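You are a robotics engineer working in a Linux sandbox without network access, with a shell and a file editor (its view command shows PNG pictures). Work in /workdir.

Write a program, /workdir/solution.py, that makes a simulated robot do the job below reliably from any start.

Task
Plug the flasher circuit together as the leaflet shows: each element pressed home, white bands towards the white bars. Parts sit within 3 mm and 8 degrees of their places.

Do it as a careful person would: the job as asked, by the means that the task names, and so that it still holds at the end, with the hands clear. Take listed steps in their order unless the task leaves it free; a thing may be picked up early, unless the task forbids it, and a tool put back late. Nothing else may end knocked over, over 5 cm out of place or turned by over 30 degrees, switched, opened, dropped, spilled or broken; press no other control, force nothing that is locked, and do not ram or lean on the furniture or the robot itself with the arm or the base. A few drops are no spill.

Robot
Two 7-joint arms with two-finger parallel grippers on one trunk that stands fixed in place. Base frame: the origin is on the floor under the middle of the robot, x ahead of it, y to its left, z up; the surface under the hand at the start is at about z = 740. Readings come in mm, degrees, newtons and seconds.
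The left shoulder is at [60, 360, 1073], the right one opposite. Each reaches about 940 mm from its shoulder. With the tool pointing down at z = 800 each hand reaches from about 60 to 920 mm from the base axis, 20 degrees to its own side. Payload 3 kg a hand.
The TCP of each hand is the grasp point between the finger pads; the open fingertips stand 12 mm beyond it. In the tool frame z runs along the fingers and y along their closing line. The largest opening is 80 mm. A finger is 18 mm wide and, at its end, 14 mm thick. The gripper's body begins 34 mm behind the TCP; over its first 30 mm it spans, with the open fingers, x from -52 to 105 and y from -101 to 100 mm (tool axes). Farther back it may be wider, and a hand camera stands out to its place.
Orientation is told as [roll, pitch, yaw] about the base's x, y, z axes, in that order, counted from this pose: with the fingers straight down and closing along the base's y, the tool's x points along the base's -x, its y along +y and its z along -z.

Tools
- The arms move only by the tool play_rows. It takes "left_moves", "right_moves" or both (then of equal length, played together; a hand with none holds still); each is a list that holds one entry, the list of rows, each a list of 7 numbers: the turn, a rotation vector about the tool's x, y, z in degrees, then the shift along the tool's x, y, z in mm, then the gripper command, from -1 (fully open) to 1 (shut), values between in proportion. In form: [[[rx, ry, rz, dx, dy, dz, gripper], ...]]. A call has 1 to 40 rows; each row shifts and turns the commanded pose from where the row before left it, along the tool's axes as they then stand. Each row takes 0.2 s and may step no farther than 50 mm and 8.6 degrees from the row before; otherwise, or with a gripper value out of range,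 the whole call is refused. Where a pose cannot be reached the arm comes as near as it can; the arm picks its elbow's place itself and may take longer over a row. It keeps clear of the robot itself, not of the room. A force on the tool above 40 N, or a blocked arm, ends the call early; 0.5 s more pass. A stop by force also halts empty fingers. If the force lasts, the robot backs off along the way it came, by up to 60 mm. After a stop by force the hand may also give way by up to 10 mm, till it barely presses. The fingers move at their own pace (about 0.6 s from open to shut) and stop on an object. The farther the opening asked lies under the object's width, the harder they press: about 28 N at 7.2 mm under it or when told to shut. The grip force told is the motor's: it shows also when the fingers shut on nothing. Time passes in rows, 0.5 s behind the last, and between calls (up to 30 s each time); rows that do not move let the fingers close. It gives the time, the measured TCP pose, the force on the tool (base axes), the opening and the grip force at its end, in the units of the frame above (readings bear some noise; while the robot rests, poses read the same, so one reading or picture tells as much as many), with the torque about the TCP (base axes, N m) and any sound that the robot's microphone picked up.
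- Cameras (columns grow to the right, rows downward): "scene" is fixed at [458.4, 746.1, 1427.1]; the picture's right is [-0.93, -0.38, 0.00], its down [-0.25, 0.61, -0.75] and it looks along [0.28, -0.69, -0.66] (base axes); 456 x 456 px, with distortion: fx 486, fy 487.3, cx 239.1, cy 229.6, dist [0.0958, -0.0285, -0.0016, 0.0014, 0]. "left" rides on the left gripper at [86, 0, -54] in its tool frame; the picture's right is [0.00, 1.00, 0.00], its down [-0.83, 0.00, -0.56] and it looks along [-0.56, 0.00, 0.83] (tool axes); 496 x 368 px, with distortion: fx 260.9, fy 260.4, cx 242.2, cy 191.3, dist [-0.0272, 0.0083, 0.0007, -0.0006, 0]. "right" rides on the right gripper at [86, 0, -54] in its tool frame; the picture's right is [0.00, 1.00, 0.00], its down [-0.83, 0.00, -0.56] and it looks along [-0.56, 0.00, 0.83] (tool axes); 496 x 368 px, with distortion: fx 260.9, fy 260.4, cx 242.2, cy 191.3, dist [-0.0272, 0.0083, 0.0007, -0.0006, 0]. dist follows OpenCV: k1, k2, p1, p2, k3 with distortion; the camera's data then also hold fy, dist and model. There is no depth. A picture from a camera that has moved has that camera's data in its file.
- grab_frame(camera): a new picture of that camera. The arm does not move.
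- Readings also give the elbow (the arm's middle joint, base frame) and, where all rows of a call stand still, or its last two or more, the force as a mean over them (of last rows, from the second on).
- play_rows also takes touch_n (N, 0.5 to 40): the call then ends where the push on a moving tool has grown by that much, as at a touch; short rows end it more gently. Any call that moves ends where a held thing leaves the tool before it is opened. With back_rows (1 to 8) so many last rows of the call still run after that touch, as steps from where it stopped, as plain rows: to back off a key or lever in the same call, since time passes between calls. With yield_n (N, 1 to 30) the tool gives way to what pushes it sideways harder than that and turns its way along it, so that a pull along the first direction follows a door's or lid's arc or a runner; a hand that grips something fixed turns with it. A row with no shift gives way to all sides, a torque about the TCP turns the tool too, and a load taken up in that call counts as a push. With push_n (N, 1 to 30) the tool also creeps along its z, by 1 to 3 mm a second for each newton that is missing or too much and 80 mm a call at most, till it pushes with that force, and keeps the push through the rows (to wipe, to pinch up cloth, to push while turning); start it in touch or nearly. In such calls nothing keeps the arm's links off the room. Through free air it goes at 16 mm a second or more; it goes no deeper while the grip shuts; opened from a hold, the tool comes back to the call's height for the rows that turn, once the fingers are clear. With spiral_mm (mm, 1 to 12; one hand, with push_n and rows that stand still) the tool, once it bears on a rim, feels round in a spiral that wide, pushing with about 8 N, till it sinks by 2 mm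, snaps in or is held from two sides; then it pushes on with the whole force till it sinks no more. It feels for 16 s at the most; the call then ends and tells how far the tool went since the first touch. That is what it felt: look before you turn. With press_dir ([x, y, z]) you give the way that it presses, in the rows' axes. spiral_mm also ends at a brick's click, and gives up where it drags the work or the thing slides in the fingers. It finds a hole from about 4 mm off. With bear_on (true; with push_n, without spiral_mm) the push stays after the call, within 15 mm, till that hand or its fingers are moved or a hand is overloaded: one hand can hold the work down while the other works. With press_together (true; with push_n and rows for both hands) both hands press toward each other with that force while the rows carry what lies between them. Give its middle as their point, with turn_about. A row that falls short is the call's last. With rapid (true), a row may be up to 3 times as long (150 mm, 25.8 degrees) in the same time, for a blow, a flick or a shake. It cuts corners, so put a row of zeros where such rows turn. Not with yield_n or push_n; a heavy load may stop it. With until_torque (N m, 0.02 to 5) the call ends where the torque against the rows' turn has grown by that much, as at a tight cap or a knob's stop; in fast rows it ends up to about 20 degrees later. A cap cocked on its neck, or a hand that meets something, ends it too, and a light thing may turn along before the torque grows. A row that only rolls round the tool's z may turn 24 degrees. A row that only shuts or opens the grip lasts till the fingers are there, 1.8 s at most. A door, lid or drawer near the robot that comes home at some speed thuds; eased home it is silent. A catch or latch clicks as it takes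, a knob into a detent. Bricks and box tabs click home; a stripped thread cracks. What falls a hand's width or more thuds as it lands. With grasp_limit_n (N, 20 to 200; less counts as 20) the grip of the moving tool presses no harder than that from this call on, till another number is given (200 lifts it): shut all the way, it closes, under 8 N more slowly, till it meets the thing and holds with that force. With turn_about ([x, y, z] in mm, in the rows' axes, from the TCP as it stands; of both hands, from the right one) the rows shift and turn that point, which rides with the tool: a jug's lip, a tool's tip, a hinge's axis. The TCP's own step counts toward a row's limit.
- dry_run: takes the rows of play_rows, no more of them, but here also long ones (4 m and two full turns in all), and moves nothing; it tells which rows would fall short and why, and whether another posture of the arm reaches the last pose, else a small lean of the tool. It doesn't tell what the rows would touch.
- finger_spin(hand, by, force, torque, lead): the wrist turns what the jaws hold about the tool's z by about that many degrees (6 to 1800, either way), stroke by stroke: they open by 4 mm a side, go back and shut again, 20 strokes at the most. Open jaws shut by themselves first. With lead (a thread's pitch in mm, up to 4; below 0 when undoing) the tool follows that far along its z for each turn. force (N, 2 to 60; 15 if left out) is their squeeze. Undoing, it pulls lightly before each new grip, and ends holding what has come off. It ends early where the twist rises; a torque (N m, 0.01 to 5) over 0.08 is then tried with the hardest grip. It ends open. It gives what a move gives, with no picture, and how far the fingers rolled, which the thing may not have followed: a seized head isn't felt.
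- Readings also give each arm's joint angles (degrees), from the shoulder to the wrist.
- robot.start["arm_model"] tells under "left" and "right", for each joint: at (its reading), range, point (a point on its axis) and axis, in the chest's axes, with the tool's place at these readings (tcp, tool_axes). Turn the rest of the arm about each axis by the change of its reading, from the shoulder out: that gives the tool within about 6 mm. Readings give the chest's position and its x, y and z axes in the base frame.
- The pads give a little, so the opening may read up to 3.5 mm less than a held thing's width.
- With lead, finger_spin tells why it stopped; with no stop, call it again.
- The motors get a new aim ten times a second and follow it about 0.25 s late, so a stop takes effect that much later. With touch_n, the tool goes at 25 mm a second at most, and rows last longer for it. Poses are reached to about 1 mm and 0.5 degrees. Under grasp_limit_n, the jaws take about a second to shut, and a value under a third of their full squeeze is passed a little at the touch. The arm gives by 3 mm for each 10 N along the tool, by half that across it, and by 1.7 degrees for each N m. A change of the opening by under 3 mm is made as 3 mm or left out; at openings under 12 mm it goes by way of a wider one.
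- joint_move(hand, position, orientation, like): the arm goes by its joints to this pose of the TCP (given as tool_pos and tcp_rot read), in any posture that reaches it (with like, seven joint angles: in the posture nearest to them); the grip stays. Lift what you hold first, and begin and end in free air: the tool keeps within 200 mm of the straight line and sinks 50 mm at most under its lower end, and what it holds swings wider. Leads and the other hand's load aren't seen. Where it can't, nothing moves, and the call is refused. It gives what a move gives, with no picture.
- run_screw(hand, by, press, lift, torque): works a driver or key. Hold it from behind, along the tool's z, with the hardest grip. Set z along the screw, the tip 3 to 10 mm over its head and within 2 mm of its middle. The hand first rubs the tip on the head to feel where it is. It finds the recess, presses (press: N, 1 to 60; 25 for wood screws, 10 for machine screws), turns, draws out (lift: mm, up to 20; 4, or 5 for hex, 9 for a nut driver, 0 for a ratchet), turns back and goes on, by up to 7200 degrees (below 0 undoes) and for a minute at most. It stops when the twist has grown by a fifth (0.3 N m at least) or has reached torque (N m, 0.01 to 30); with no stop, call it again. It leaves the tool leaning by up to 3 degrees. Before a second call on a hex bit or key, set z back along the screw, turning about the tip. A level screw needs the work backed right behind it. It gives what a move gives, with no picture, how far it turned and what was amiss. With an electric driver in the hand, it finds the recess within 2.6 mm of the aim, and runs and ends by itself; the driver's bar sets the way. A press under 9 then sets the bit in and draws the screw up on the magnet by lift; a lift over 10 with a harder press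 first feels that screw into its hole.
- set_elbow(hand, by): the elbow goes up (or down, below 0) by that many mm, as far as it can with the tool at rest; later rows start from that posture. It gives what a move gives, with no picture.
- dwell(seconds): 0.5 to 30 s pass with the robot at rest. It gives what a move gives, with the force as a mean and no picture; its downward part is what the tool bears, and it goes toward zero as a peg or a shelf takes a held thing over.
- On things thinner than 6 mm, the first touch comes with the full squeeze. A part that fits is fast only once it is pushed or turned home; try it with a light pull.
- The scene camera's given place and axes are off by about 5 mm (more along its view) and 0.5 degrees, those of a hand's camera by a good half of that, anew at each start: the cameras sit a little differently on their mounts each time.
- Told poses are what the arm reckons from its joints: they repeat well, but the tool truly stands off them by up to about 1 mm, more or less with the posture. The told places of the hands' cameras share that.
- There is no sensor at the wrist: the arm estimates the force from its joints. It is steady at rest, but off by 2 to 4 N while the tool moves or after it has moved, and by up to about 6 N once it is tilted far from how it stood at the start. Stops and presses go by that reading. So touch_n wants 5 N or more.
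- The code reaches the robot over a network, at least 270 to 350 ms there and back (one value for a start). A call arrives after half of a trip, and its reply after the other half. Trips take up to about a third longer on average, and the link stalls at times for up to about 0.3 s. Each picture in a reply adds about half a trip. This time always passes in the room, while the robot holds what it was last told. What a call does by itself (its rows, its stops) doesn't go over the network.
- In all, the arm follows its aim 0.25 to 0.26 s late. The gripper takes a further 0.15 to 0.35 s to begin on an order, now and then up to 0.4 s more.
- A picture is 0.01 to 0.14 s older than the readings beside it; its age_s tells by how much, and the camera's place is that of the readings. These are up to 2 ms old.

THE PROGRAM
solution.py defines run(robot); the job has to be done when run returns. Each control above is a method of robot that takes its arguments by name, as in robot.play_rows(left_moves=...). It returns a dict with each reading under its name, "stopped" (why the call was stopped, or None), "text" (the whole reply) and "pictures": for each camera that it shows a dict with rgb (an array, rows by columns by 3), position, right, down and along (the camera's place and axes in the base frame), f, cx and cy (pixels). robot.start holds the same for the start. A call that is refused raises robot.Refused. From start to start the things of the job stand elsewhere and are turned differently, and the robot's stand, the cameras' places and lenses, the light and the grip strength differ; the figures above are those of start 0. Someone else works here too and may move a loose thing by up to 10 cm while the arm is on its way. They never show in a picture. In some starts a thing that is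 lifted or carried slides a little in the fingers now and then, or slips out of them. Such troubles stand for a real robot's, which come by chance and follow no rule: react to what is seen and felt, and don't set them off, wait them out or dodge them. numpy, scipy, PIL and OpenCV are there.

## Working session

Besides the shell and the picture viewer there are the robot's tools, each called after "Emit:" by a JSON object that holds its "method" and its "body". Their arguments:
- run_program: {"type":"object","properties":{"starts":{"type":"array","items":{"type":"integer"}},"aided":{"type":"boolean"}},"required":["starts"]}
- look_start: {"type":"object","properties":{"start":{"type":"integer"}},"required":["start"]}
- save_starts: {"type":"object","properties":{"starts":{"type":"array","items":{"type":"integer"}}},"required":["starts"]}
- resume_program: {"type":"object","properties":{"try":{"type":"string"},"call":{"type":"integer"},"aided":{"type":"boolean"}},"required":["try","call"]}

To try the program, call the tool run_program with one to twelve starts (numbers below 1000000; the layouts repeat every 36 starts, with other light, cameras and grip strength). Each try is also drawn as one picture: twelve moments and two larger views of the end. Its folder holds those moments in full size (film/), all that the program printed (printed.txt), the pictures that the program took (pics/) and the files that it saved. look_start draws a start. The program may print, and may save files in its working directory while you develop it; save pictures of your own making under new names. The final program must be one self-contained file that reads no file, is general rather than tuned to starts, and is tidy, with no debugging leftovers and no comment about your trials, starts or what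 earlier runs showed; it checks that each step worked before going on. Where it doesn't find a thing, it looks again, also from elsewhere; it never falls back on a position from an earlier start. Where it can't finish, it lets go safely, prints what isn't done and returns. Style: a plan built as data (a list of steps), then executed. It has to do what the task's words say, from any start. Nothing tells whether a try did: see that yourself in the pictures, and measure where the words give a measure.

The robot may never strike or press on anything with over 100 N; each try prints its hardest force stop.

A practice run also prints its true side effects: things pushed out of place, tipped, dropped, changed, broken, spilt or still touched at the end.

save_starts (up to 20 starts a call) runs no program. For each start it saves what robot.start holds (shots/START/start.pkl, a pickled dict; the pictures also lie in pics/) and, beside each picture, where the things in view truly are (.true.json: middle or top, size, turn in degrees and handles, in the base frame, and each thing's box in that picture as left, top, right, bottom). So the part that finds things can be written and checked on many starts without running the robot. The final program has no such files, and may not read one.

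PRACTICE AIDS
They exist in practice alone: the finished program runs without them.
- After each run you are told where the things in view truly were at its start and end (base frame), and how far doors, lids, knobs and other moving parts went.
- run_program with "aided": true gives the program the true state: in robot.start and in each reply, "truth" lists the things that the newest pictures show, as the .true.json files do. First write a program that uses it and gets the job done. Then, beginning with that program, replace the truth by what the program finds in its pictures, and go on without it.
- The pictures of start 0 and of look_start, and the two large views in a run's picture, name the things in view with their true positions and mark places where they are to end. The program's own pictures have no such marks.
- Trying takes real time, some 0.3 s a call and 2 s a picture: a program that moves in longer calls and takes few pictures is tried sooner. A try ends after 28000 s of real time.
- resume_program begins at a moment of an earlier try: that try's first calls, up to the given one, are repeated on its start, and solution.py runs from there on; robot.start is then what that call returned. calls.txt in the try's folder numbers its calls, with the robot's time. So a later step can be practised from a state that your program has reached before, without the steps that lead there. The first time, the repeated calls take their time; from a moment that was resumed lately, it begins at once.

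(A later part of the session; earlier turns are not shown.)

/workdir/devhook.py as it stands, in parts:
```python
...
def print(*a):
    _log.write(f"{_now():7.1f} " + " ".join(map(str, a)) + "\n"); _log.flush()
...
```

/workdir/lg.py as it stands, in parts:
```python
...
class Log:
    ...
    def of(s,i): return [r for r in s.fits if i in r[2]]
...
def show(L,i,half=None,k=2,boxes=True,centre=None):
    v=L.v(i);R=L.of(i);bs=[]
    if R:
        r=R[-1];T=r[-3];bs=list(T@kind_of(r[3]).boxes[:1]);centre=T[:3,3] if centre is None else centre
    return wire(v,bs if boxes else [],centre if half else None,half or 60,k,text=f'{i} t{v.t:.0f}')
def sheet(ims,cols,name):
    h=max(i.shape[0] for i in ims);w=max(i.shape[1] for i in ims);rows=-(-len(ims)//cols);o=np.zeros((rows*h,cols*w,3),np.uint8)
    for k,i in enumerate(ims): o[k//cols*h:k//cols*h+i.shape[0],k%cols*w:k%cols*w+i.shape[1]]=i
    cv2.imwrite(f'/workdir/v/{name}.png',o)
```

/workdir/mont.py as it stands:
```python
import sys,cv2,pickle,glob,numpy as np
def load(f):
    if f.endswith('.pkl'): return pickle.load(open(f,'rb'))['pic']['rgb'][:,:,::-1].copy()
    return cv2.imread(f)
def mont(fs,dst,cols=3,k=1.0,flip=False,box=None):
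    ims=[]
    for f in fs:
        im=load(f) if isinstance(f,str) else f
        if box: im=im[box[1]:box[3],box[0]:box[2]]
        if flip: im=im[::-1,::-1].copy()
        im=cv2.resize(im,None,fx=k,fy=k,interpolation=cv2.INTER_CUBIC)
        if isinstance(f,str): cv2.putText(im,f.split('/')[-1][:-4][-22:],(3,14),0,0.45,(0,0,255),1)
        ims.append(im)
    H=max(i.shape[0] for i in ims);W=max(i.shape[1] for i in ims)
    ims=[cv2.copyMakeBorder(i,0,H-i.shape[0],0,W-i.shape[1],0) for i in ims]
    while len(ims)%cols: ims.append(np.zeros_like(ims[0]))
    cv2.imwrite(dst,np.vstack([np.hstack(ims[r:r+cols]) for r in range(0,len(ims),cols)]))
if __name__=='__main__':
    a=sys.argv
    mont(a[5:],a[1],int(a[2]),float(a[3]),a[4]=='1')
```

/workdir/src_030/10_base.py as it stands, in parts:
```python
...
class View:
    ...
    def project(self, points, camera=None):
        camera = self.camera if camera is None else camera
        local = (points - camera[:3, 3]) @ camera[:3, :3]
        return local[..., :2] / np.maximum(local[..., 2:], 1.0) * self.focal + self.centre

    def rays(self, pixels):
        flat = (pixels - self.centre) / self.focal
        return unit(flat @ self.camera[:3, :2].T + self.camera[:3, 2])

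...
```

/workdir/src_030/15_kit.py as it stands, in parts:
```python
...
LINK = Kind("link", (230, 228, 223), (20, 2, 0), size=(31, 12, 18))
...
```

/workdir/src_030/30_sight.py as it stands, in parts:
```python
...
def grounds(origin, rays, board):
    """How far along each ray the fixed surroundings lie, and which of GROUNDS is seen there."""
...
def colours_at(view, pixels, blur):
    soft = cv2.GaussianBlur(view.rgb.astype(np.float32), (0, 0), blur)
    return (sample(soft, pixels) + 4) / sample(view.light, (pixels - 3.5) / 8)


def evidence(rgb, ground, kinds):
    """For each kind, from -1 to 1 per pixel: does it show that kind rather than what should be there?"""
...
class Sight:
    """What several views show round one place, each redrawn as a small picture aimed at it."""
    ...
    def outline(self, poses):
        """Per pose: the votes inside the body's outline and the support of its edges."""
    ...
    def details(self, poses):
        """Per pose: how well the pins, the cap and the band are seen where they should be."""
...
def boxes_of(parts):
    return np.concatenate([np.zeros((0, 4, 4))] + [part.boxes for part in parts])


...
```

```bash
cd /workdir; awk '$1>=150 && $1<=330' runs/030_start84/log.txt | grep -v "refit/take_stock" | cut -c1-200; echo; awk '$1>=83 && $1<=210' runs/030_start73/log.txt | grep -v "refit\|shut\|search" | cut -c1-160
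```

```text
  152.3       shut left 30.2
  154.0     pass (1, 0, 1, 0)
  170.6       refit/check_hold link v[32, 33] d[ 0.2 -0.8  0.4  1.4 -0.1  0.8] s0.30 m0.47
  177.1       shut right 11.5
  183.7     plug step 0 tilt0 cost0.1
  187.2   the right arm was stopped on its way: stopped (right hand): the held thing left the tool; the commanded pose is now the measured one
  187.2     recover
  197.1     search 1 -> [('link', [51.0, 53.0, 9.0], 0.68, 1.84)]
  197.1     examine
  215.9       fit link v[37, 38, 39] [50.9 53.6  9.1] s0.47 m1.68
  215.9   link, left hand: pick, pass, plug
  215.9     pick [50.9 53.6  9.1] up[ 0.  0. -1.] (0, 180, 1, 0) w31.0 open41 rough=False cost0.6 tilt0
  226.0       refit/pick link v[40] d[ 0.4  0.7  0.2 -1.4  0.2 -1. ] s0.73 m1.85
  231.5       shut left 30.5
  233.3     pass (1, 0, 1, 0)
  246.2       refit/check_hold link v[41, 42] d[ 0.1  7.9  5.5  5.8 -0.5 -0.4] s0.50 m0.18
  251.6       play right stopped: stopped in row 2 (right hand): the force on the tool changed by as much as was asked; the commanded pose now lies on the row's line, as far along as the tool got hear
  253.2   the right hand did not get hold of the link
  253.2     recover
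  253.2     put_down
  253.2     lay [-260.3  134.6  -19.5] up[-0.  -0.1 -1. ]
  269.4       refit/lay link v[43] d[-0.6 -7.4  0.7  0.3 -0.4  0.7] s0.23 m1.46
  269.4     examine
  281.7       fit link v[44, 45, 46] [-252.8  135.3  -20.6] s0.28 m1.84
  281.7   the link did not stay where it was laid
  281.7     recover
  299.0     search 1 -> []
  299.0     survey

   83.3 board [750.2 -24.8 769.9] -0.06 {'left': array([-0.1, -0.3, -0.1]), 'right': array([0.1, 0.3, 0.1])}
   83.3     comb
   83.3   link, right hand: pick, lay
   83.3     pick [-152.6  119.   -19. ] up[-0.2 -1.   0.2] (0, 75, -1, 0) w31.0 open41 rough=False cost1.4 tilt13
  120.2     lay [-310.2   24.5  -23.2] up[ 0. -1.  0.]
  128.3   link, right hand: pick, lay
  128.3     pick [-309.9   24.3  -24.1] up[-0. -1. -0.] (7,) w31.9 open42 rough=True cost1.2 tilt1
  142.7     lay [-310.2   24.5  -23.2] up[ 0. -1.  0.]
  153.8   link, right hand: pick, lay
  153.8     pick [-310.1   22.8  -24.4] up[-0. -1.  0.] (4,) w32.2 open42 rough=True cost1.5 tilt0
  166.8     lay [-310.2   24.5  -23.2] up[ 0. -1.  0.]
  177.9   link, left hand: pick, lay
  177.9     pick [-18.1 313.4 -17.6] up[0. 1. 0.] (4,) w32.5 open37 rough=True cost2.4 tilt1
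  196.1     lay [-290.   -95.5  -23.2] up[0. 1. 0.]
  205.6   link, right hand: pick, lay
  205.6     pick [-291.8  -95.1  -24.5] up[ 0.  1. -0.] (7,) w31.9 open42 rough=True cost1.4 tilt3
```

View /workdir/runs/030_start84/film.png

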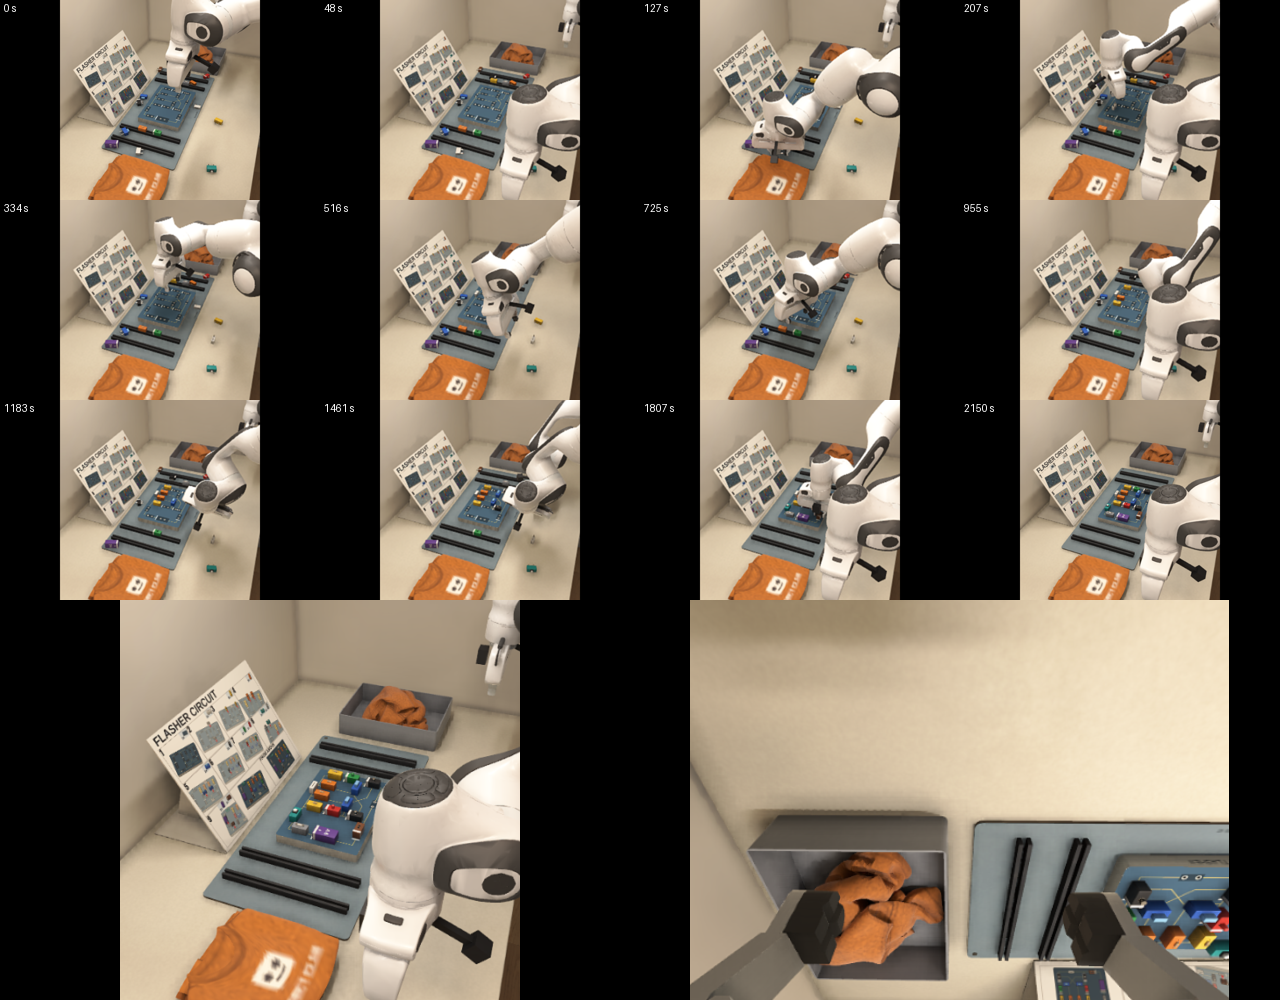

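```bash
cd /workdir; cat src/30_sight.py
```

```text
# ---------------------------------------------------------------- colours
# Colours are told as they look under the light that shows the table as TONES["table"].

TONES = {"table": (200, 190, 170), "mat": (116, 128, 132), "board": (73, 104, 127)}
LOOKALIKES = {"rail": [TRANSISTOR], "cloth": [ORANGE, DIODE, LINK], "tray": [ORANGE, DIODE, FUSE, TRANSISTOR],
              "other": [LINK, FUSE, TRANSISTOR]}
GROUNDS = [*TONES, *LOOKALIKES]
GROUND_OF = np.array([GROUNDS.index(name if name in GROUNDS else "other") for name, _ in SURROUNDINGS] + [-1])
FIXED = np.array([shape for _, shape in SURROUNDINGS])


def tints(rgb):
    """Two numbers for the hue and its strength, and the log of the brightness."""
    r, g, b = np.moveaxis(np.asarray(rgb, np.float32), -1, 0)
    total = r + g + b
    return 0.707 * (r - b) / total, 0.408 * (2 * g - r - b) / total, np.log(total / 3)


def likeness(tint, colour, even):
    """How likely these tints are on an evenly lit surface of this colour, or else on a small body."""
    u, v, bright = tint
    cu, cv, own = map(float, tints(colour))
    strength = float(np.hypot(cu, cv))
    du, dv = (cu / strength, cv / strength) if strength > 0.06 else (1.0, 0.0)
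    grain = 0.35 * np.exp(-bright)
    along = grain + (0.003 + 0.06 * strength if even else 0.008 + 0.2 * strength)
    across = grain + (0.002 + 0.02 * strength if even else 0.002 + 0.045 * strength)
    far = (((u - cu) * du + (v - cv) * dv) / along) ** 2 + (((v - cv) * du - (u - cu) * dv) / across) ** 2
    lights = ((0.8, 0.0, 0.07), (0.2, -0.35, 0.35)) if even else ((0.6, -0.03, 0.16), (0.4, -0.65, 0.35))
    lit = sum(share / width * np.exp(-0.5 * ((bright - own - middle) / width) ** 2) for share, middle, width in lights)
    return lit / (along * across) * (1 + far / 6) ** -4


def grounds(origin, rays, board):
    """How far along each ray the fixed surroundings lie, and which of GROUNDS is seen there."""
    depth, index = cast(origin, rays, board @ FIXED)
    place = apply(inv(board), origin + rays * depth[..., None])
    ground = GROUND_OF[index]
    ground[(index < 0) | (place[..., 0] > 330) | ((ground == GROUNDS.index("board")) & (place[..., 2] < -0.5))] = GROUNDS.index("other")
    return depth, ground


def even_out(view, board):
    """Gives the view a map of the light, as told by the table, the mat and the board."""
    pixels = np.stack(np.meshgrid(np.arange(3.5, view.size[0], 8), np.arange(3.5, view.size[1], 8)), -1)
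    origin, rays = view.camera[:3, 3], view.rays(pixels)
    ground = grounds(origin, rays, board)[1]
    known = (ground < 3) & (cast(origin, rays, view.hands)[1] < 0)
    tones = np.array([TONES[name] for name in GROUNDS[:3]])[np.minimum(ground, 2)]
    ratio = np.log((sample(cv2.medianBlur(view.rgb, 5), pixels) + 4.0) / tones)
    light = overall = np.median(ratio[known], 0) if known.any() else np.zeros(3)
    for _ in range(2):
        off = ratio - light
        level = off.mean(-1, keepdims=True)
        weight = (known * np.where(ground == 2, 0.3, 1))[..., None] * np.exp(-((off - level) ** 2).sum(-1, keepdims=True) / 0.01 - (level / 0.6) ** 2)
        light = (cv2.GaussianBlur(ratio * weight, (0, 0), 3) + 0.01 * overall) / (cv2.GaussianBlur(weight, (0, 0), 3)[..., None] + 0.01)
    view.light = np.exp(light).astype(np.float32)


def colours_at(view, pixels, blur):
    soft = cv2.GaussianBlur(view.rgb.astype(np.float32), (0, 0), blur)
    return (sample(soft, pixels) + 4) / sample(view.light, (pixels - 3.5) / 8)


def evidence(rgb, ground, kinds):
    """For each kind, from -1 to 1 per pixel: does it show that kind rather than what should be there?"""
    tint = tints(rgb)
    odds = {kind: likeness(tint, kind.colour, False) for kind in KINDS}
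    plain = 400 * (1 + (tint[0] / 0.08) ** 2 + (tint[1] / 0.02) ** 2) ** -2
    behind = np.zeros_like(plain)
    for k, name in enumerate(GROUNDS):
        near = cv2.dilate(np.uint8(ground == k), np.ones((3, 3))) > 0
        if k < 3:
            expected = likeness([t[near] for t in tint], TONES[name], True) + plain[near] * (2.0 if name == "board" else 0.05)
        else:
            expected = sum(odds[kind][near] for kind in LOOKALIKES[name]) + (name != "rail") * (4 * plain[near] + 30)
        behind[near] = np.maximum(behind[near], expected)
    border = cv2.morphologyEx(np.uint8(ground), cv2.MORPH_GRADIENT, np.ones((3, 3))) > 0
    behind += 8 * plain * border
    all_kinds, out = sum(odds.values()), []
    for kind in kinds:
        others = 0.2 * np.maximum(all_kinds - odds[kind], 0) + 1
        out.append((odds[kind] - behind - others) / (odds[kind] + behind + others + odds[LINK] * kind.banded))
    return out


# ---------------------------------------------------------------- fitting an element to several views

def cube_edges():
    """Per edge of the cube: its two corners and the faces (axis, sign) on its two sides."""
    edges = []
    for axis in range(3):
        i, j = (axis + 1) % 3, (axis + 2) % 3
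        for si in (-1, 1):
            for sj in (-1, 1):
                ends = np.flatnonzero((CORNERS[:, i] == si) & (CORNERS[:, j] == sj))[::si * sj]
                edges.append([*ends, i, si, j, sj])
    return np.array(edges).T


EDGES = cube_edges()
CREDIBLE, CERTAIN = 0.42, 0.72


class Sight:
    """What several views show round one place, each redrawn as a small picture aimed at it."""
    SIZE = 112

    def __init__(self, views, kind, centre, radius, board, others):
        self.kind, self.board, n = kind, board, self.SIZE
        self.solids = np.r_[board @ FIXED, others]
        self.origins = np.array([view.camera[:3, 3] for view in views])
        self.hands = [view.hands for view in views]
        self.scale = 2 * radius / n
        grid = np.stack(np.meshgrid(np.arange(n), np.arange(n)), -1) - (n - 1) / 2
        lenses, maps, colours, self.weights = [], [], [], []
        for view, origin in zip(views, self.origins):
            distance, along = norm(centre - origin), unit(centre - origin)
            right = unit(np.cross(view.camera[:3, 1], along))
            axes = np.array([right, np.cross(along, right), along])
            lenses.append(np.array([[1, 0, 0], [0, 1, 0], [0, 0, self.scale / distance]]) @ np.c_[axes, -axes @ origin])
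            rays = unit(grid @ axes[:2] * self.scale + distance * along)
            pixels = view.project(origin + 100 * rays)
            grain = (centre - origin) @ view.camera[:3, 2] / view.focal[0]
            rgb = colours_at(view, pixels, max(0.5, 0.5 * self.scale / grain))
            depth, ground = grounds(origin, rays, board)
            other = cast(origin, rays, others)[0]
            ground[other < depth] = GROUNDS.index("other")
            hand = cast(origin, rays, view.hands)[0]
            ground[hand < 1e3] = GROUNDS.index("other")
            shown = view.inside(pixels) & (np.minimum(np.minimum(depth, other), hand) > distance - 25)
            shown = cv2.erode(np.float32(shown), np.ones((3, 3)))
            vote = evidence(rgb, ground, [kind])[0] * shown
            vote[(vote < 0) & (np.minimum(np.minimum(depth, other), hand) < distance)] *= 0.3
            maps.append(np.dstack([*self.flux(vote, grid), *self.edges(rgb, shown)]))
            colours.append(np.dstack([rgb, shown]))
            self.weights.append(1 / (0.6 + grain))
        self.lenses, self.weights = np.float32(lenses), np.array(self.weights) / sum(self.weights)
        self.maps, self.colours = np.float32(np.vstack(maps)), np.float32(np.vstack(colours))
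        self.whites = np.dstack([np.log(self.colours[..., :3].min(2) + 5), self.colours[..., 3]])
        self.offsets = np.float32((n - 1) / 2 + np.outer(np.arange(len(views)), [0, n]))

    @staticmethod
    def flux(vote, grid):
        """A field whose flow out of any outline is the sum of the votes inside it."""
        k = 2 * np.pi * np.stack(np.meshgrid(*[np.fft.fftfreq(len(vote))] * 2))
        waves = np.fft.fft2(vote) / (1e-9 + (k ** 2).sum(0))
        return np.fft.ifft2(-1j * k * waves).real + vote.mean() * np.moveaxis(grid, -1, 0) / 2

    def edges(self, rgb, shown):
        """Each edge's direction as a doubled angle, at a strength of up to 1."""
        soft = cv2.GaussianBlur(rgb, (0, 0), 0.6)
        gy, gx = np.gradient(soft, axis=(0, 1))
        xx, yy, xy = (gx * gx).mean(2), (gy * gy).mean(2), (gx * gy).mean(2)
        faint = 0.022 * self.scale * (cv2.blur(soft.mean(2), (7, 7)) + 25)
        strength = shown / (cv2.dilate(xx + yy, np.ones((5, 5))) + faint ** 2)
        return (yy - xx) * strength, -2 * xy * strength

    def pixels(self, points):
        """Places in the stacked pictures, with the views as the first axis."""
        flat = np.float32(points).reshape(-1, 3)
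        seen = flat @ self.lenses[:, :, :3].swapaxes(1, 2) + self.lenses[:, None, :, 3]
        limit = self.SIZE / 2 - 1
        spots = np.clip(seen[..., :2] / seen[..., 2:], -limit, limit) + self.offsets[:, None]
        return spots.reshape(-1, *points.shape[:-1], 2)

    def outline(self, poses):
        """Per pose: the votes inside the body's outline and the support of its edges."""
        corners = self.pixels(apply(poses, CORNERS * self.kind.half))
        start, end, i, si, j, sj = EDGES
        eye = np.einsum("vnk,nkj->vnj", self.origins[:, None] - poses[:, :3, 3], poses[:, :3, :3]) / self.kind.half
        left, right = np.float32(eye[..., i] * si > 1), np.float32(eye[..., j] * sj > 1)
        run = corners[:, :, end] - corners[:, :, start]
        steps = np.float32([0.1, 0.26, 0.42, 0.58, 0.74, 0.9])[:, None, None, None, None]
        seen = sample(self.maps, corners[:, :, start] + steps * run).mean(0)
        dx, dy = run[..., 0], run[..., 1]
        votes = ((right - left) * (seen[..., 0] * dy - seen[..., 1] * dx)).sum(-1)
        support = (seen[..., 2] * (dx * dx - dy * dy) + seen[..., 3] * 2 * dx * dy) / (np.hypot(dx, dy) + 0.1)
        support = (support * (abs(left - right) + 0.7 * left * right)).sum(-1)
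        length, width, height = self.kind.size
        return (self.weights @ votes * self.scale ** 2 / (1.4 * length * max(width, height)),
                self.weights @ support * self.scale / (3 * (length + height)))

    def sunk(self, poses, points):
        """How deep these points of the element would lie under the table, the mat, a rail or the board."""
        place = apply(inv(self.board) @ poses, points)
        ground = FIXED[GROUND_OF[:-1] < 4]
        depth = np.diagonal(ground, 0, 1, 2)[:, :3] - abs(place[:, :, None] - ground[:, :3, 3])
        return np.maximum(depth.min(-1).max((1, 2)), 0)

    def band(self, poses):
        """Per pose and long face (+y, -y, +z, -z): how much whiter the band's place is than the body beside it."""
        half = self.kind.half
        faces = np.array([Y, -Y, Z, -Z])
        spots = (faces[:, None] + np.cross(faces, X)[:, None] * [[-0.7], [0], [0.7]]) * half
        spots = spots + (half[0] - np.array([2.6, 5.0, 8.0]))[:, None, None, None] * X
        facing = np.einsum("vnk,nfk->vnf", unit(self.origins[:, None] - poses[:, :3, 3]), faces @ poses[:, :3, :3].swapaxes(1, 2))
        seen = sample(self.whites, self.pixels(apply(poses, spots.reshape(-1, 3)))).reshape(*facing.shape[:2], 3, 4, 3, 2)
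        white, shown = seen[..., 0], seen[:, :, 1, :, :, 1]
        whiter = (np.clip((white[:, :, 0] + white[:, :, 1]) / 2 - white[:, :, 2], -0.6, 0.9) * shown).mean(-1)
        return np.tensordot(self.weights, np.clip(facing - 0.15, 0, 0.6) * whiter, 1)

    def score(self, poses):
        votes, support = self.outline(poses)
        return 0.7 * votes + support + (0.25 * self.band(poses).sum(1) if self.kind.banded else 0)

    def stands_out(self, poses, points, axis, flank):
        """Per pose: do these points of a slim piece along this axis differ from what flanks them?"""
        points = apply(poses, np.array(points, float))
        visible = np.array([[cast(origin, unit(p - origin), np.r_[self.solids, hands, [T @ self.kind.body]])[0] > norm(p - origin) - 0.2
                             for T, p in zip(poses, points)] for origin, hands in zip(self.origins, self.hands)])
        across = unit(np.cross(poses[None, :, None, :3, axis], points - self.origins[:, None, None]))
        views, steps = np.arange(len(self.origins)), np.array([-flank, -1, 0, 1, flank])[:, None, None, None, None]
        seen = sample(self.colours, self.pixels(points + across * steps)[views, :, views])
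        shade = np.log(seen[..., :3] + 10)
        left, right, middle = shade[:, :1], shade[:, 4:], shade[:, 1:4]
        contrast = norm(middle - np.clip(middle, np.minimum(left, right), np.maximum(left, right))).max(1)
        return self.weights @ (visible * seen[..., 3].min(1) * (np.minimum(contrast / 0.25, 1) - 0.4)).mean(-1)

    def details(self, poses):
        """Per pose: how well the pins, the cap and the band are seen where they should be."""
        kind, (hx, hy, hz) = self.kind, self.kind.half
        score = self.stands_out(poses, [(x, 0, -hz - z) for x in kind.pins for z in (4, 6.5, 9)], 2, 4.0)
        long, wide, high = kind.cap
        if long > 1.5 * wide:
            score += 0.6 * self.stands_out(poses, [(x, 0, hz + 0.6 * high + 0.1) for x in (-3, 0, 3)], 0, max(wide, high) / 2 + 2.5)
        elif high:
            score += 0.4 * self.stands_out(poses, [(0, 0, hz + high * z) for z in (0.5, 0.8)], 2, long / 2 + 3)
        if kind.banded:
            score += self.band(poses) @ [1, 1, 1, -0.5]
        pins = np.array([[x, 0, -hz - z] for x in kind.pins for z in (5, PIN)])
        plugged = (norm(apply(inv(self.board) @ poses, pins)[:, :, None, :2] - SOCKETS[:, :2]).min(-1) < 5).all(1)
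        return score - 0.1 * np.maximum(self.sunk(poses, pins) - 2.5, 0) * ~plugged


def jostle(poses, spread, rng):
    """Poses shifted and turned at random, by so many mm and degrees."""
    out = poses.copy()
    size = rng.uniform(0.3, 1.3, (len(poses), 1))
    out[:, :3, 3] += size * spread[0] * rng.normal(size=(len(poses), 3))
    turns = Rotation.from_rotvec(size * spread[1] * rng.normal(size=(len(poses), 3)) * [1.6, 1, 1], degrees=True)
    out[:, :3, :3] = out[:, :3, :3] @ turns.as_matrix()
    return out


def evolve(score, herds, spreads, brood, rng, vary=jostle):
    """Improves each herd of candidates by varying its best ones. Gives each herd's best and its score."""
    rows, flat = np.arange(len(herds))[:, None], (-1, *herds.shape[2:])
    scores = score(herds.reshape(flat)).reshape(len(herds), -1)
    for spread in spreads:
        keep = np.argsort(-scores, 1)[:, :5]
        parents = herds[rows, keep[:, rng.integers(keep.shape[1], size=brood)]]
        fresh = vary(parents.reshape(flat), spread, rng)
        herds = np.concatenate([herds[rows, keep], fresh.reshape(parents.shape)], 1)
        scores = np.c_[scores[rows, keep], score(fresh).reshape(len(herds), -1)]
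    return herds[rows[:, 0], scores.argmax(1)], scores.max(1)


@dataclass(eq=False)
class Part:
    """An element as last seen: score tells how well its shape fitted, margin how sure it is which way pins and band point."""
    kind: Kind
    pose: np.ndarray
    score: float = 0.0
    margin: float = 0.0

    @property
    def trust(self):
        return self.score + 0.4 * np.clip(self.margin, 0, 1)

    @property
    def at(self):
        return self.pose[:3, 3]

    @property
    def boxes(self):
        return self.pose @ self.kind.boxes


def clear_views(views, point, solids, most=5):
    """The nearest views that show this point, from directions that differ."""
    rated = []
    for view in views:
        origin, spots = view.camera[:3, 3], point + 9 * CORNERS
        free = view.inside(view.project(spots), 6) & (cast(origin, unit(spots - origin), np.r_[solids, view.hands])[0] > norm(point - origin) - 22)
        if free.mean() > 0.6:
            rated.append([free.mean() ** 2 / norm(point - origin), unit(point - origin), view])
    chosen = []
    while rated and len(chosen) < most:
        _, along, view = rated.pop(int(np.argmax([r[0] for r in rated])))
        chosen.append(view)
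        for r in rated:
            r[0] *= 1 - 0.45 * np.exp(-(norm(r[1] - along) / 0.3) ** 2)
    return chosen


def fit(views, kind, centre, board, others, known=None):
    """The element of this kind that best explains the views near this place."""
    rng = np.random.default_rng(0)
    sight = Sight(views, kind, centre, 32 + kind.half[0], board, others)
    supports = board @ FIXED[GROUND_OF[:-1] < 5]

    def score(candidates):
        return sight.score(candidates) - 0.03 * sight.sunk(candidates, CORNERS * kind.half)

    def oriented(body, value):
        rolls = range(0, 360, 90 if kind.size[1] == kind.size[2] else 180)
        ways = np.array([body @ turn(Z, flip) @ turn(X, roll) for flip in ((0, 180) if kind.banded else (0,)) for roll in rolls])
        afloat = gaps((ways[:, None] @ kind.boxes)[:, :, None], supports).min((1, 2))
        marks = sight.details(ways) - 0.05 * np.maximum(afloat - 2, 0)
        return Part(kind, ways[marks.argmax()], value + 0.3 * marks.max(), np.ptp(np.sort(marks)[-2:]))

    herds, count = 8, 2400
    yaws = (np.arange(count) // (count // herds) % 4 + rng.random(count)) * 45 + rng.choice([0, 180], count)
    angles = np.c_[rng.choice([0, 90, 0, 90, 30, 60, 120, 150], count), rng.choice([0] * 12 + [-25, 25, 90], count), yaws]
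    poses = np.tile(np.eye(4), (count, 1, 1))
    poses[:, :3, :3] = Rotation.from_euler("xyz", angles, degrees=True).as_matrix()
    poses[:, :2, 3] = centre[:2] + rng.normal(0, 6, (count, 2))
    spots = np.c_[centre[:2] + rng.normal(0, 8, (20, 2)), np.full(20, board[2, 3] + 100)]
    floors = [p[2] - cast(p, -Z[None], supports)[0][0] for p in spots]
    poses[:, 2, 3] = rng.choice(floors, count) + abs(poses[:, 2, :3]) @ kind.half + PIN * (np.arange(count) >= count / 2) * rng.random(count) ** 0.5
    if known is not None:
        poses[:count // herds] = jostle(np.tile(known, (count // herds, 1, 1)), (1, 2), rng)
    bodies, values = evolve(score, poses.reshape(herds, -1, 4, 4), zip(np.geomspace(3.5, 0.7, 10), np.geomspace(12, 2.5, 10)), 45, rng)
    rough = max((oriented(bodies[k], values[k]) for k in np.argsort(-values)[:3]), key=lambda part: part.score)
    sight = Sight(views, kind, rough.at, 22 + kind.half[0], board, others)
    bodies, values = evolve(score, rough.pose[None, None], zip(np.geomspace(1.5, 0.15, 9), np.geomspace(5, 0.6, 9)), 120, rng)
    return oriented(bodies[0], values[0])


def refit(views, part, axes, slack, board, others):
    """The part as the views show it, shifted and turned along these axes by about the slack (mm and degrees)."""
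    rng, frame = np.random.default_rng(0), pose(axes, part.at)
    sight = Sight(views, part.kind, part.at, 20 + part.kind.half[0] + max(slack[:3]), board, others)

    def moved(steps):
        out = np.tile(np.eye(4), (len(steps), 1, 1))
        out[:, :3, :3] = Rotation.from_rotvec(steps[:, 3:] * slack[3:], degrees=True).as_matrix()
        out[:, :3, 3] = steps[:, :3] * slack[:3]
        return frame @ out @ inv(frame) @ part.pose

    def vary(steps, spread, rng):
        return steps + spread * rng.uniform(0.3, 1.3, (len(steps), 1)) * rng.normal(size=steps.shape)

    steps, values = evolve(lambda steps: sight.score(moved(steps)) - 0.004 * (steps ** 2).sum(1),
                           rng.normal(size=(3, 300, 6)), np.geomspace(0.6, 0.03, 11), 70, rng, vary)
    best = moved(steps)[values.argmax()]
    flips = np.array([best @ turn(Z, flip) @ turn(X, roll) for flip in ((0, 180) if part.kind.banded else (0,))
                      for roll in range(0, 360, 90 if part.kind.size[1] == part.kind.size[2] else 180)])
    marks = sight.details(flips)
    return replace(part, pose=best, score=values.max() + 0.3 * marks[0], margin=marks[0] - marks[1:].max())


def prospects(views, board, kinds, others):
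    """Per kind: the places over the table where the views agree on its colour, best first."""
    step, heights = 3.0, (-16.0, 4.0)
    xs, ys = np.arange(-380, 250, step), np.arange(-520, 520, step)
    grid = apply(board, np.stack(np.meshgrid(xs, ys, heights, indexing="ij"), -1))
    votes, counts = np.zeros((*grid.shape[:3], len(kinds)), np.float32), np.zeros(grid.shape[:3], np.float32)
    for view in views:
        pixels = np.stack(np.meshgrid(np.arange(0.5, view.size[0], 2), np.arange(0.5, view.size[1], 2)), -1)
        origin, rays = view.camera[:3, 3], view.rays(pixels)
        depth, ground = grounds(origin, rays, board)
        blocked = cast(origin, rays, np.r_[view.hands, others])[0] < depth
        depth[cv2.dilate(np.uint8(blocked), np.ones((3, 3))) > 0] = 0
        vote = np.dstack(evidence(colours_at(view, pixels, 0.9), ground, kinds)).astype(np.float32)
        spots, distance = view.project(grid), norm(grid - origin)
        shown = view.inside(spots)
        cells = np.minimum(np.round((spots[shown] - 0.5) / 2).astype(int), np.array(depth.shape[::-1]) - 1)[:, ::-1]
        weight = (depth[tuple(cells.T)] > distance[shown] - 5) * (250 / np.maximum(distance[shown], 200)) ** 2
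        votes[shown] += weight[:, None] * (vote[tuple(cells.T)] + 1)
        counts[shown] += weight
    found = {}
    for k, kind in enumerate(kinds):
        share = cv2.GaussianBlur(votes[..., k] / (counts + 0.3), (0, 0), 1.5)
        best = share.max(2) * ((xs[:, None] < 172) | (abs(ys) > 205))
        i, j = np.nonzero((best == cv2.dilate(best, np.ones((11, 11)))) & (best > 0.15))
        order = np.argsort(-best[i, j])
        found[kind] = [(best[a, b], grid[a, b, share[a, b].argmax()]) for a, b in zip(i[order], j[order])]
    return found


def boxes_of(parts):
    return np.concatenate([np.zeros((0, 4, 4))] + [part.boxes for part in parts])


def search(views, board, wanted, known):
    """The wanted elements (a list of kinds) as far as the views show them apart from the known ones."""
    kinds = sorted(set(wanted), key=lambda kind: -norm(np.array(tints(kind.colour)[:2])) - kind.banded)
    hints, found = prospects(views, board, kinds, boxes_of(known)), []
    for kind in kinds:
        fits, count = [], wanted.count(kind)
        for strength, at in hints[kind][:count + 5]:
            taken = known + found + [part for part in fits if part.score > CREDIBLE]
            if strength < 0.8 or sum(part.score > CERTAIN for part in fits) >= count:
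                break
            nearby = boxes_of(part for part in known + found if norm(part.at - at) < 120)
            chosen = clear_views(views, at, np.r_[board @ FIXED, nearby])
            if len(chosen) >= 2 and all(norm((part.at - at)[:2]) > 15 for part in taken):
                fits.append(fit(chosen, kind, at, board, nearby))
        for part in sorted(fits, key=lambda part: -part.score):
            if count and part.score > CREDIBLE and all(norm(other.at - part.at) > 13 for other in known + found):
                found.append(part)
                count -= 1
    return found
```

```bash
cd /workdir; export OMP_NUM_THREADS=1; grep -n "^def \(sheet\|wire\)" -A6 dev.py | cut -c1-200; cat > t.py <<'E'
from lg import *
L=Log('030_start84')
sheet([show(L,i,45,4,boxes=b) for b in (False,True) for i in (44,45,46,37)],'a',4)
E
python t.py
```

```text
37:def wire(v,boxes,centre=None,half=60,k=4,col=(0,255,0),rgb=None,text=None):
38-    "boxes: (pose, half sizes)"
39-    im=(v.rgb if rgb is None else rgb)[:,:,::-1]
40-    if centre is None: o=np.zeros(2);im=cv2.resize(im,None,fx=k,fy=k,interpolation=cv2.INTER_CUBIC)
41-    else:
42-        o=np.round(v.project(np.array(centre,float)))-half
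43-        M=np.array([[k,0,-o[0]*k+(k-1)/2],[0,k,-o[1]*k+(k-1)/2]],float);im=cv2.warpAffine(np.ascontiguousarray(im),M,(int(2*half*k),int(2*half*k)),flags=cv2.INTER_CUBIC)Traceback (most recent call last):
  File "/workdir/t.py", line 3, in <module>
    sheet([show(L,i,45,4,boxes=b) for b in (False,True) for i in (44,45,46,37)],'a',4)
    ~~~~~^^^^^^^^^^^^^^^^^^^^^^^^^^^^^^^^^^^^^^^^^^^^^^^^^^^^^^^^^^^^^^^^^^^^^^^^^^^^^
  File "/workdir/lg.py", line 32, in sheet
    h=max(i.shape[0] for i in ims);w=max(i.shape[1] for i in ims);rows=-(-len(ims)//cols);o=np.zeros((rows*h,cols*w,3),np.uint8)
                                                                         ~~~~~~~~~^^~~~~
TypeError: unsupported operand type(s) for //: 'int' and 'str'
```

```bash
cd /workdir; export OMP_NUM_THREADS=1; sed -n 31,36p lg.py; sed -i "s/,'a',4)/,4,'a')/" t.py; python t.py
```

```text
def sheet(ims,cols,name):
    h=max(i.shape[0] for i in ims);w=max(i.shape[1] for i in ims);rows=-(-len(ims)//cols);o=np.zeros((rows*h,cols*w,3),np.uint8)
    for k,i in enumerate(ims): o[k//cols*h:k//cols*h+i.shape[0],k%cols*w:k%cols*w+i.shape[1]]=i
    cv2.imwrite(f'/workdir/v/{name}.png',o)
```

View /workdir/v/a.png

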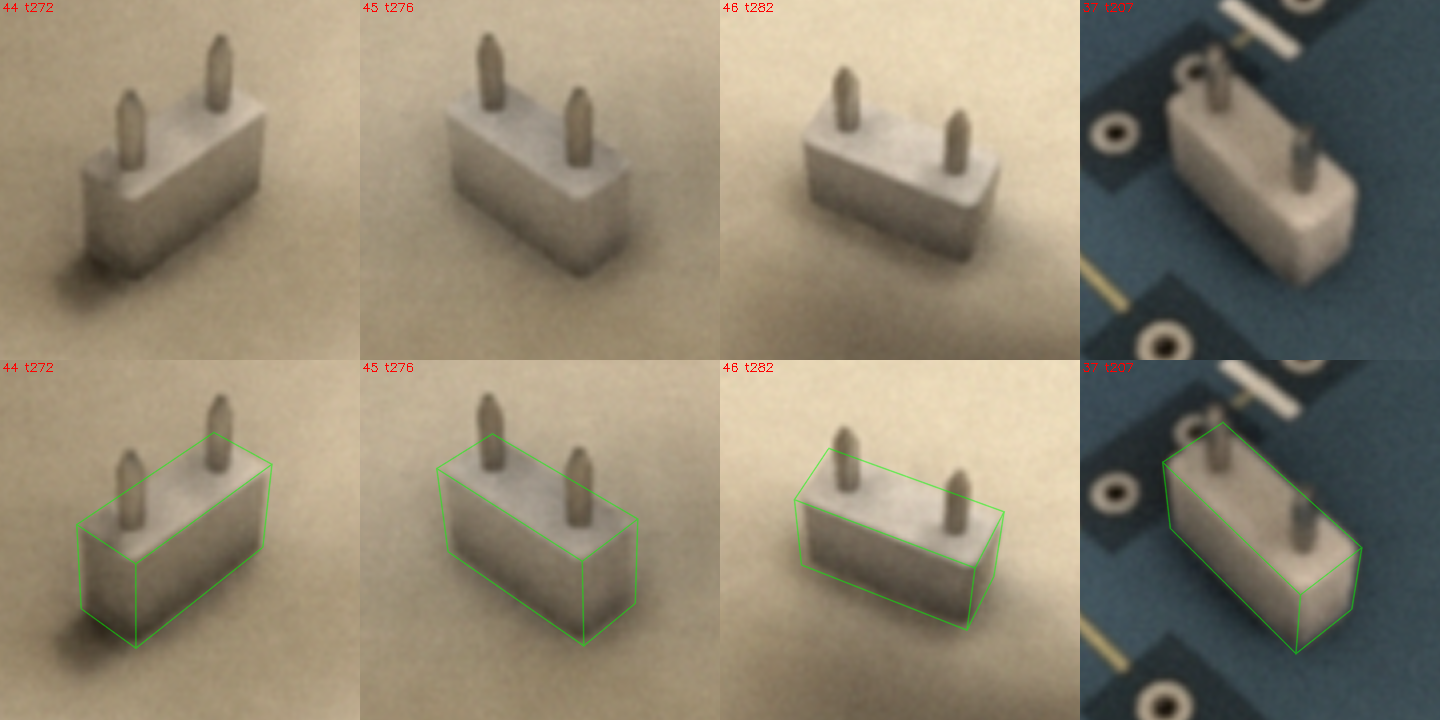

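```bash
cd /workdir; export OMP_NUM_THREADS=1; cat runs/0{18,29,30}_*/log.txt | grep " fit " | awk '{s=substr($(NF-1),2);m=substr($NF,2); if (s+0<0.5 && (m+0>0.3 || s+0>0.3)) print $3,s,m}' | sort -k2 -n | paste -sd'|'; cat runs/030_*/log.txt | grep -c " fit "; cat > t.py <<'E'
from lg import *
L=Log('030_start84');ims=[]
f=L.of(45)[-1];T=f[7]
for ids in ((44,45,46),(37,38,39)):
    f=L.of(ids[0])[-1];T=f[7];V=[L.v(i) for i in ids];S=Sight(V,LINK,T[:3,3],37,L.board,boxes_of([]));print(S.outline(T[None]),S.details(T[None]))
for i in (44,45,46,47,48,49):
    v=L.v(i);c=v.project(L.of(45)[-1][7][:3,3]);px=np.stack(np.meshgrid(np.arange(-45,45,.5),np.arange(-45,45,.5)),-1)+c
    rgb=colours_at(v,px,.7);e=evidence(rgb,grounds(v.camera[:3,3],v.rays(px),L.board)[1],[LINK])[0]
    ims+= [np.vstack([np.uint8(rgb.clip(0,255))[...,::-1],np.uint8(np.dstack([e*127+128]*3))])]
    print(i,rgb[90,90].round(),rgb[75,90].round(),rgb[105,95].round(),rgb[30,30].round())
sheet(ims,6,'a')
E
python t.py
```

```text
link -0.29 0.40|fuse 0.05 0.39|fuse 0.13 0.57|transistor 0.15 0.34|link 0.16 0.79|fuse 0.17 0.31|fuse 0.18 0.35|link 0.21 0.87|link 0.21 1.94|fuse 0.22 0.46|link 0.22 1.87|link 0.23 1.89|transistor 0.23 0.34|fuse 0.24 0.36|fuse 0.24 0.38|link 0.28 0.82|link 0.28 1.84|capacitor 0.33 0.23|fuse 0.33 0.43|fuse 0.34 0.56|transistor 0.34 0.02|capacitor 0.35 0.20|transistor 0.35 0.04|link 0.36 0.67|transistor 0.36 0.42|fuse 0.37 0.34|fuse 0.37 0.37|link 0.37 0.91|fuse 0.38 0.09|supply 0.39 0.00|fuse 0.40 0.01|fuse 0.40 0.38|link 0.40 0.40|link 0.41 0.80|fuse 0.42 0.03|key 0.42 0.01|key 0.42 0.03|fuse 0.43 0.11|green 0.43 0.12|key 0.43 0.02|key 0.43 0.02|key 0.43 0.12|transistor 0.43 0.34|transistor 0.43 0.54|diode 0.44 0.02|key 0.44 0.02|key 0.44 0.05|key 0.44 0.11|fuse 0.45 0.05|fuse 0.45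 0.25|fuse 0.45 0.61|fuse 0.45 0.68|key 0.45 0.07|transistor 0.45 0.01|fuse 0.46 0.59|fuse 0.46 0.65|fuse 0.46 0.69|fuse 0.46 0.69|link 0.46 0.56|capacitor 0.47 0.20|capacitor 0.47 0.20|fuse 0.47 0.12|fuse 0.47 0.64|fuse 0.47 0.67|key 0.47 0.04|link 0.47 0.79|link 0.47 0.83|link 0.47 0.89|link 0.47 1.68|diode 0.48 0.01|fuse 0.48 0.70|link 0.48 0.72|supply 0.48 0.03|transistor 0.48 0.05|capacitor 0.49 0.63|transistor 0.49 0.03
223
(array([-0.29]), array([0.3])) [0.6]
(array([-0.11]), array([0.42])) [0.43]
44 [176. 167. 152.] [151. 142. 126.] [217. 212. 202.] [189. 178. 157.]
45 [190. 183. 169.] [160. 151. 136.] [211. 207. 201.] [201. 190. 169.]
46 [186. 179. 169.] [124. 117. 107.] [221. 215. 206.] [205. 195. 174.]
47 [171. 165. 150.] [130. 122. 110.] [199. 193. 183.] [208. 198. 177.]
48 [189. 185. 178.] [143. 135. 119.] [190. 186. 179.] [201. 190. 170.]
49 [194. 188. 178.] [109. 101.  87.] [207. 200. 192.] [204. 195. 174.]
```

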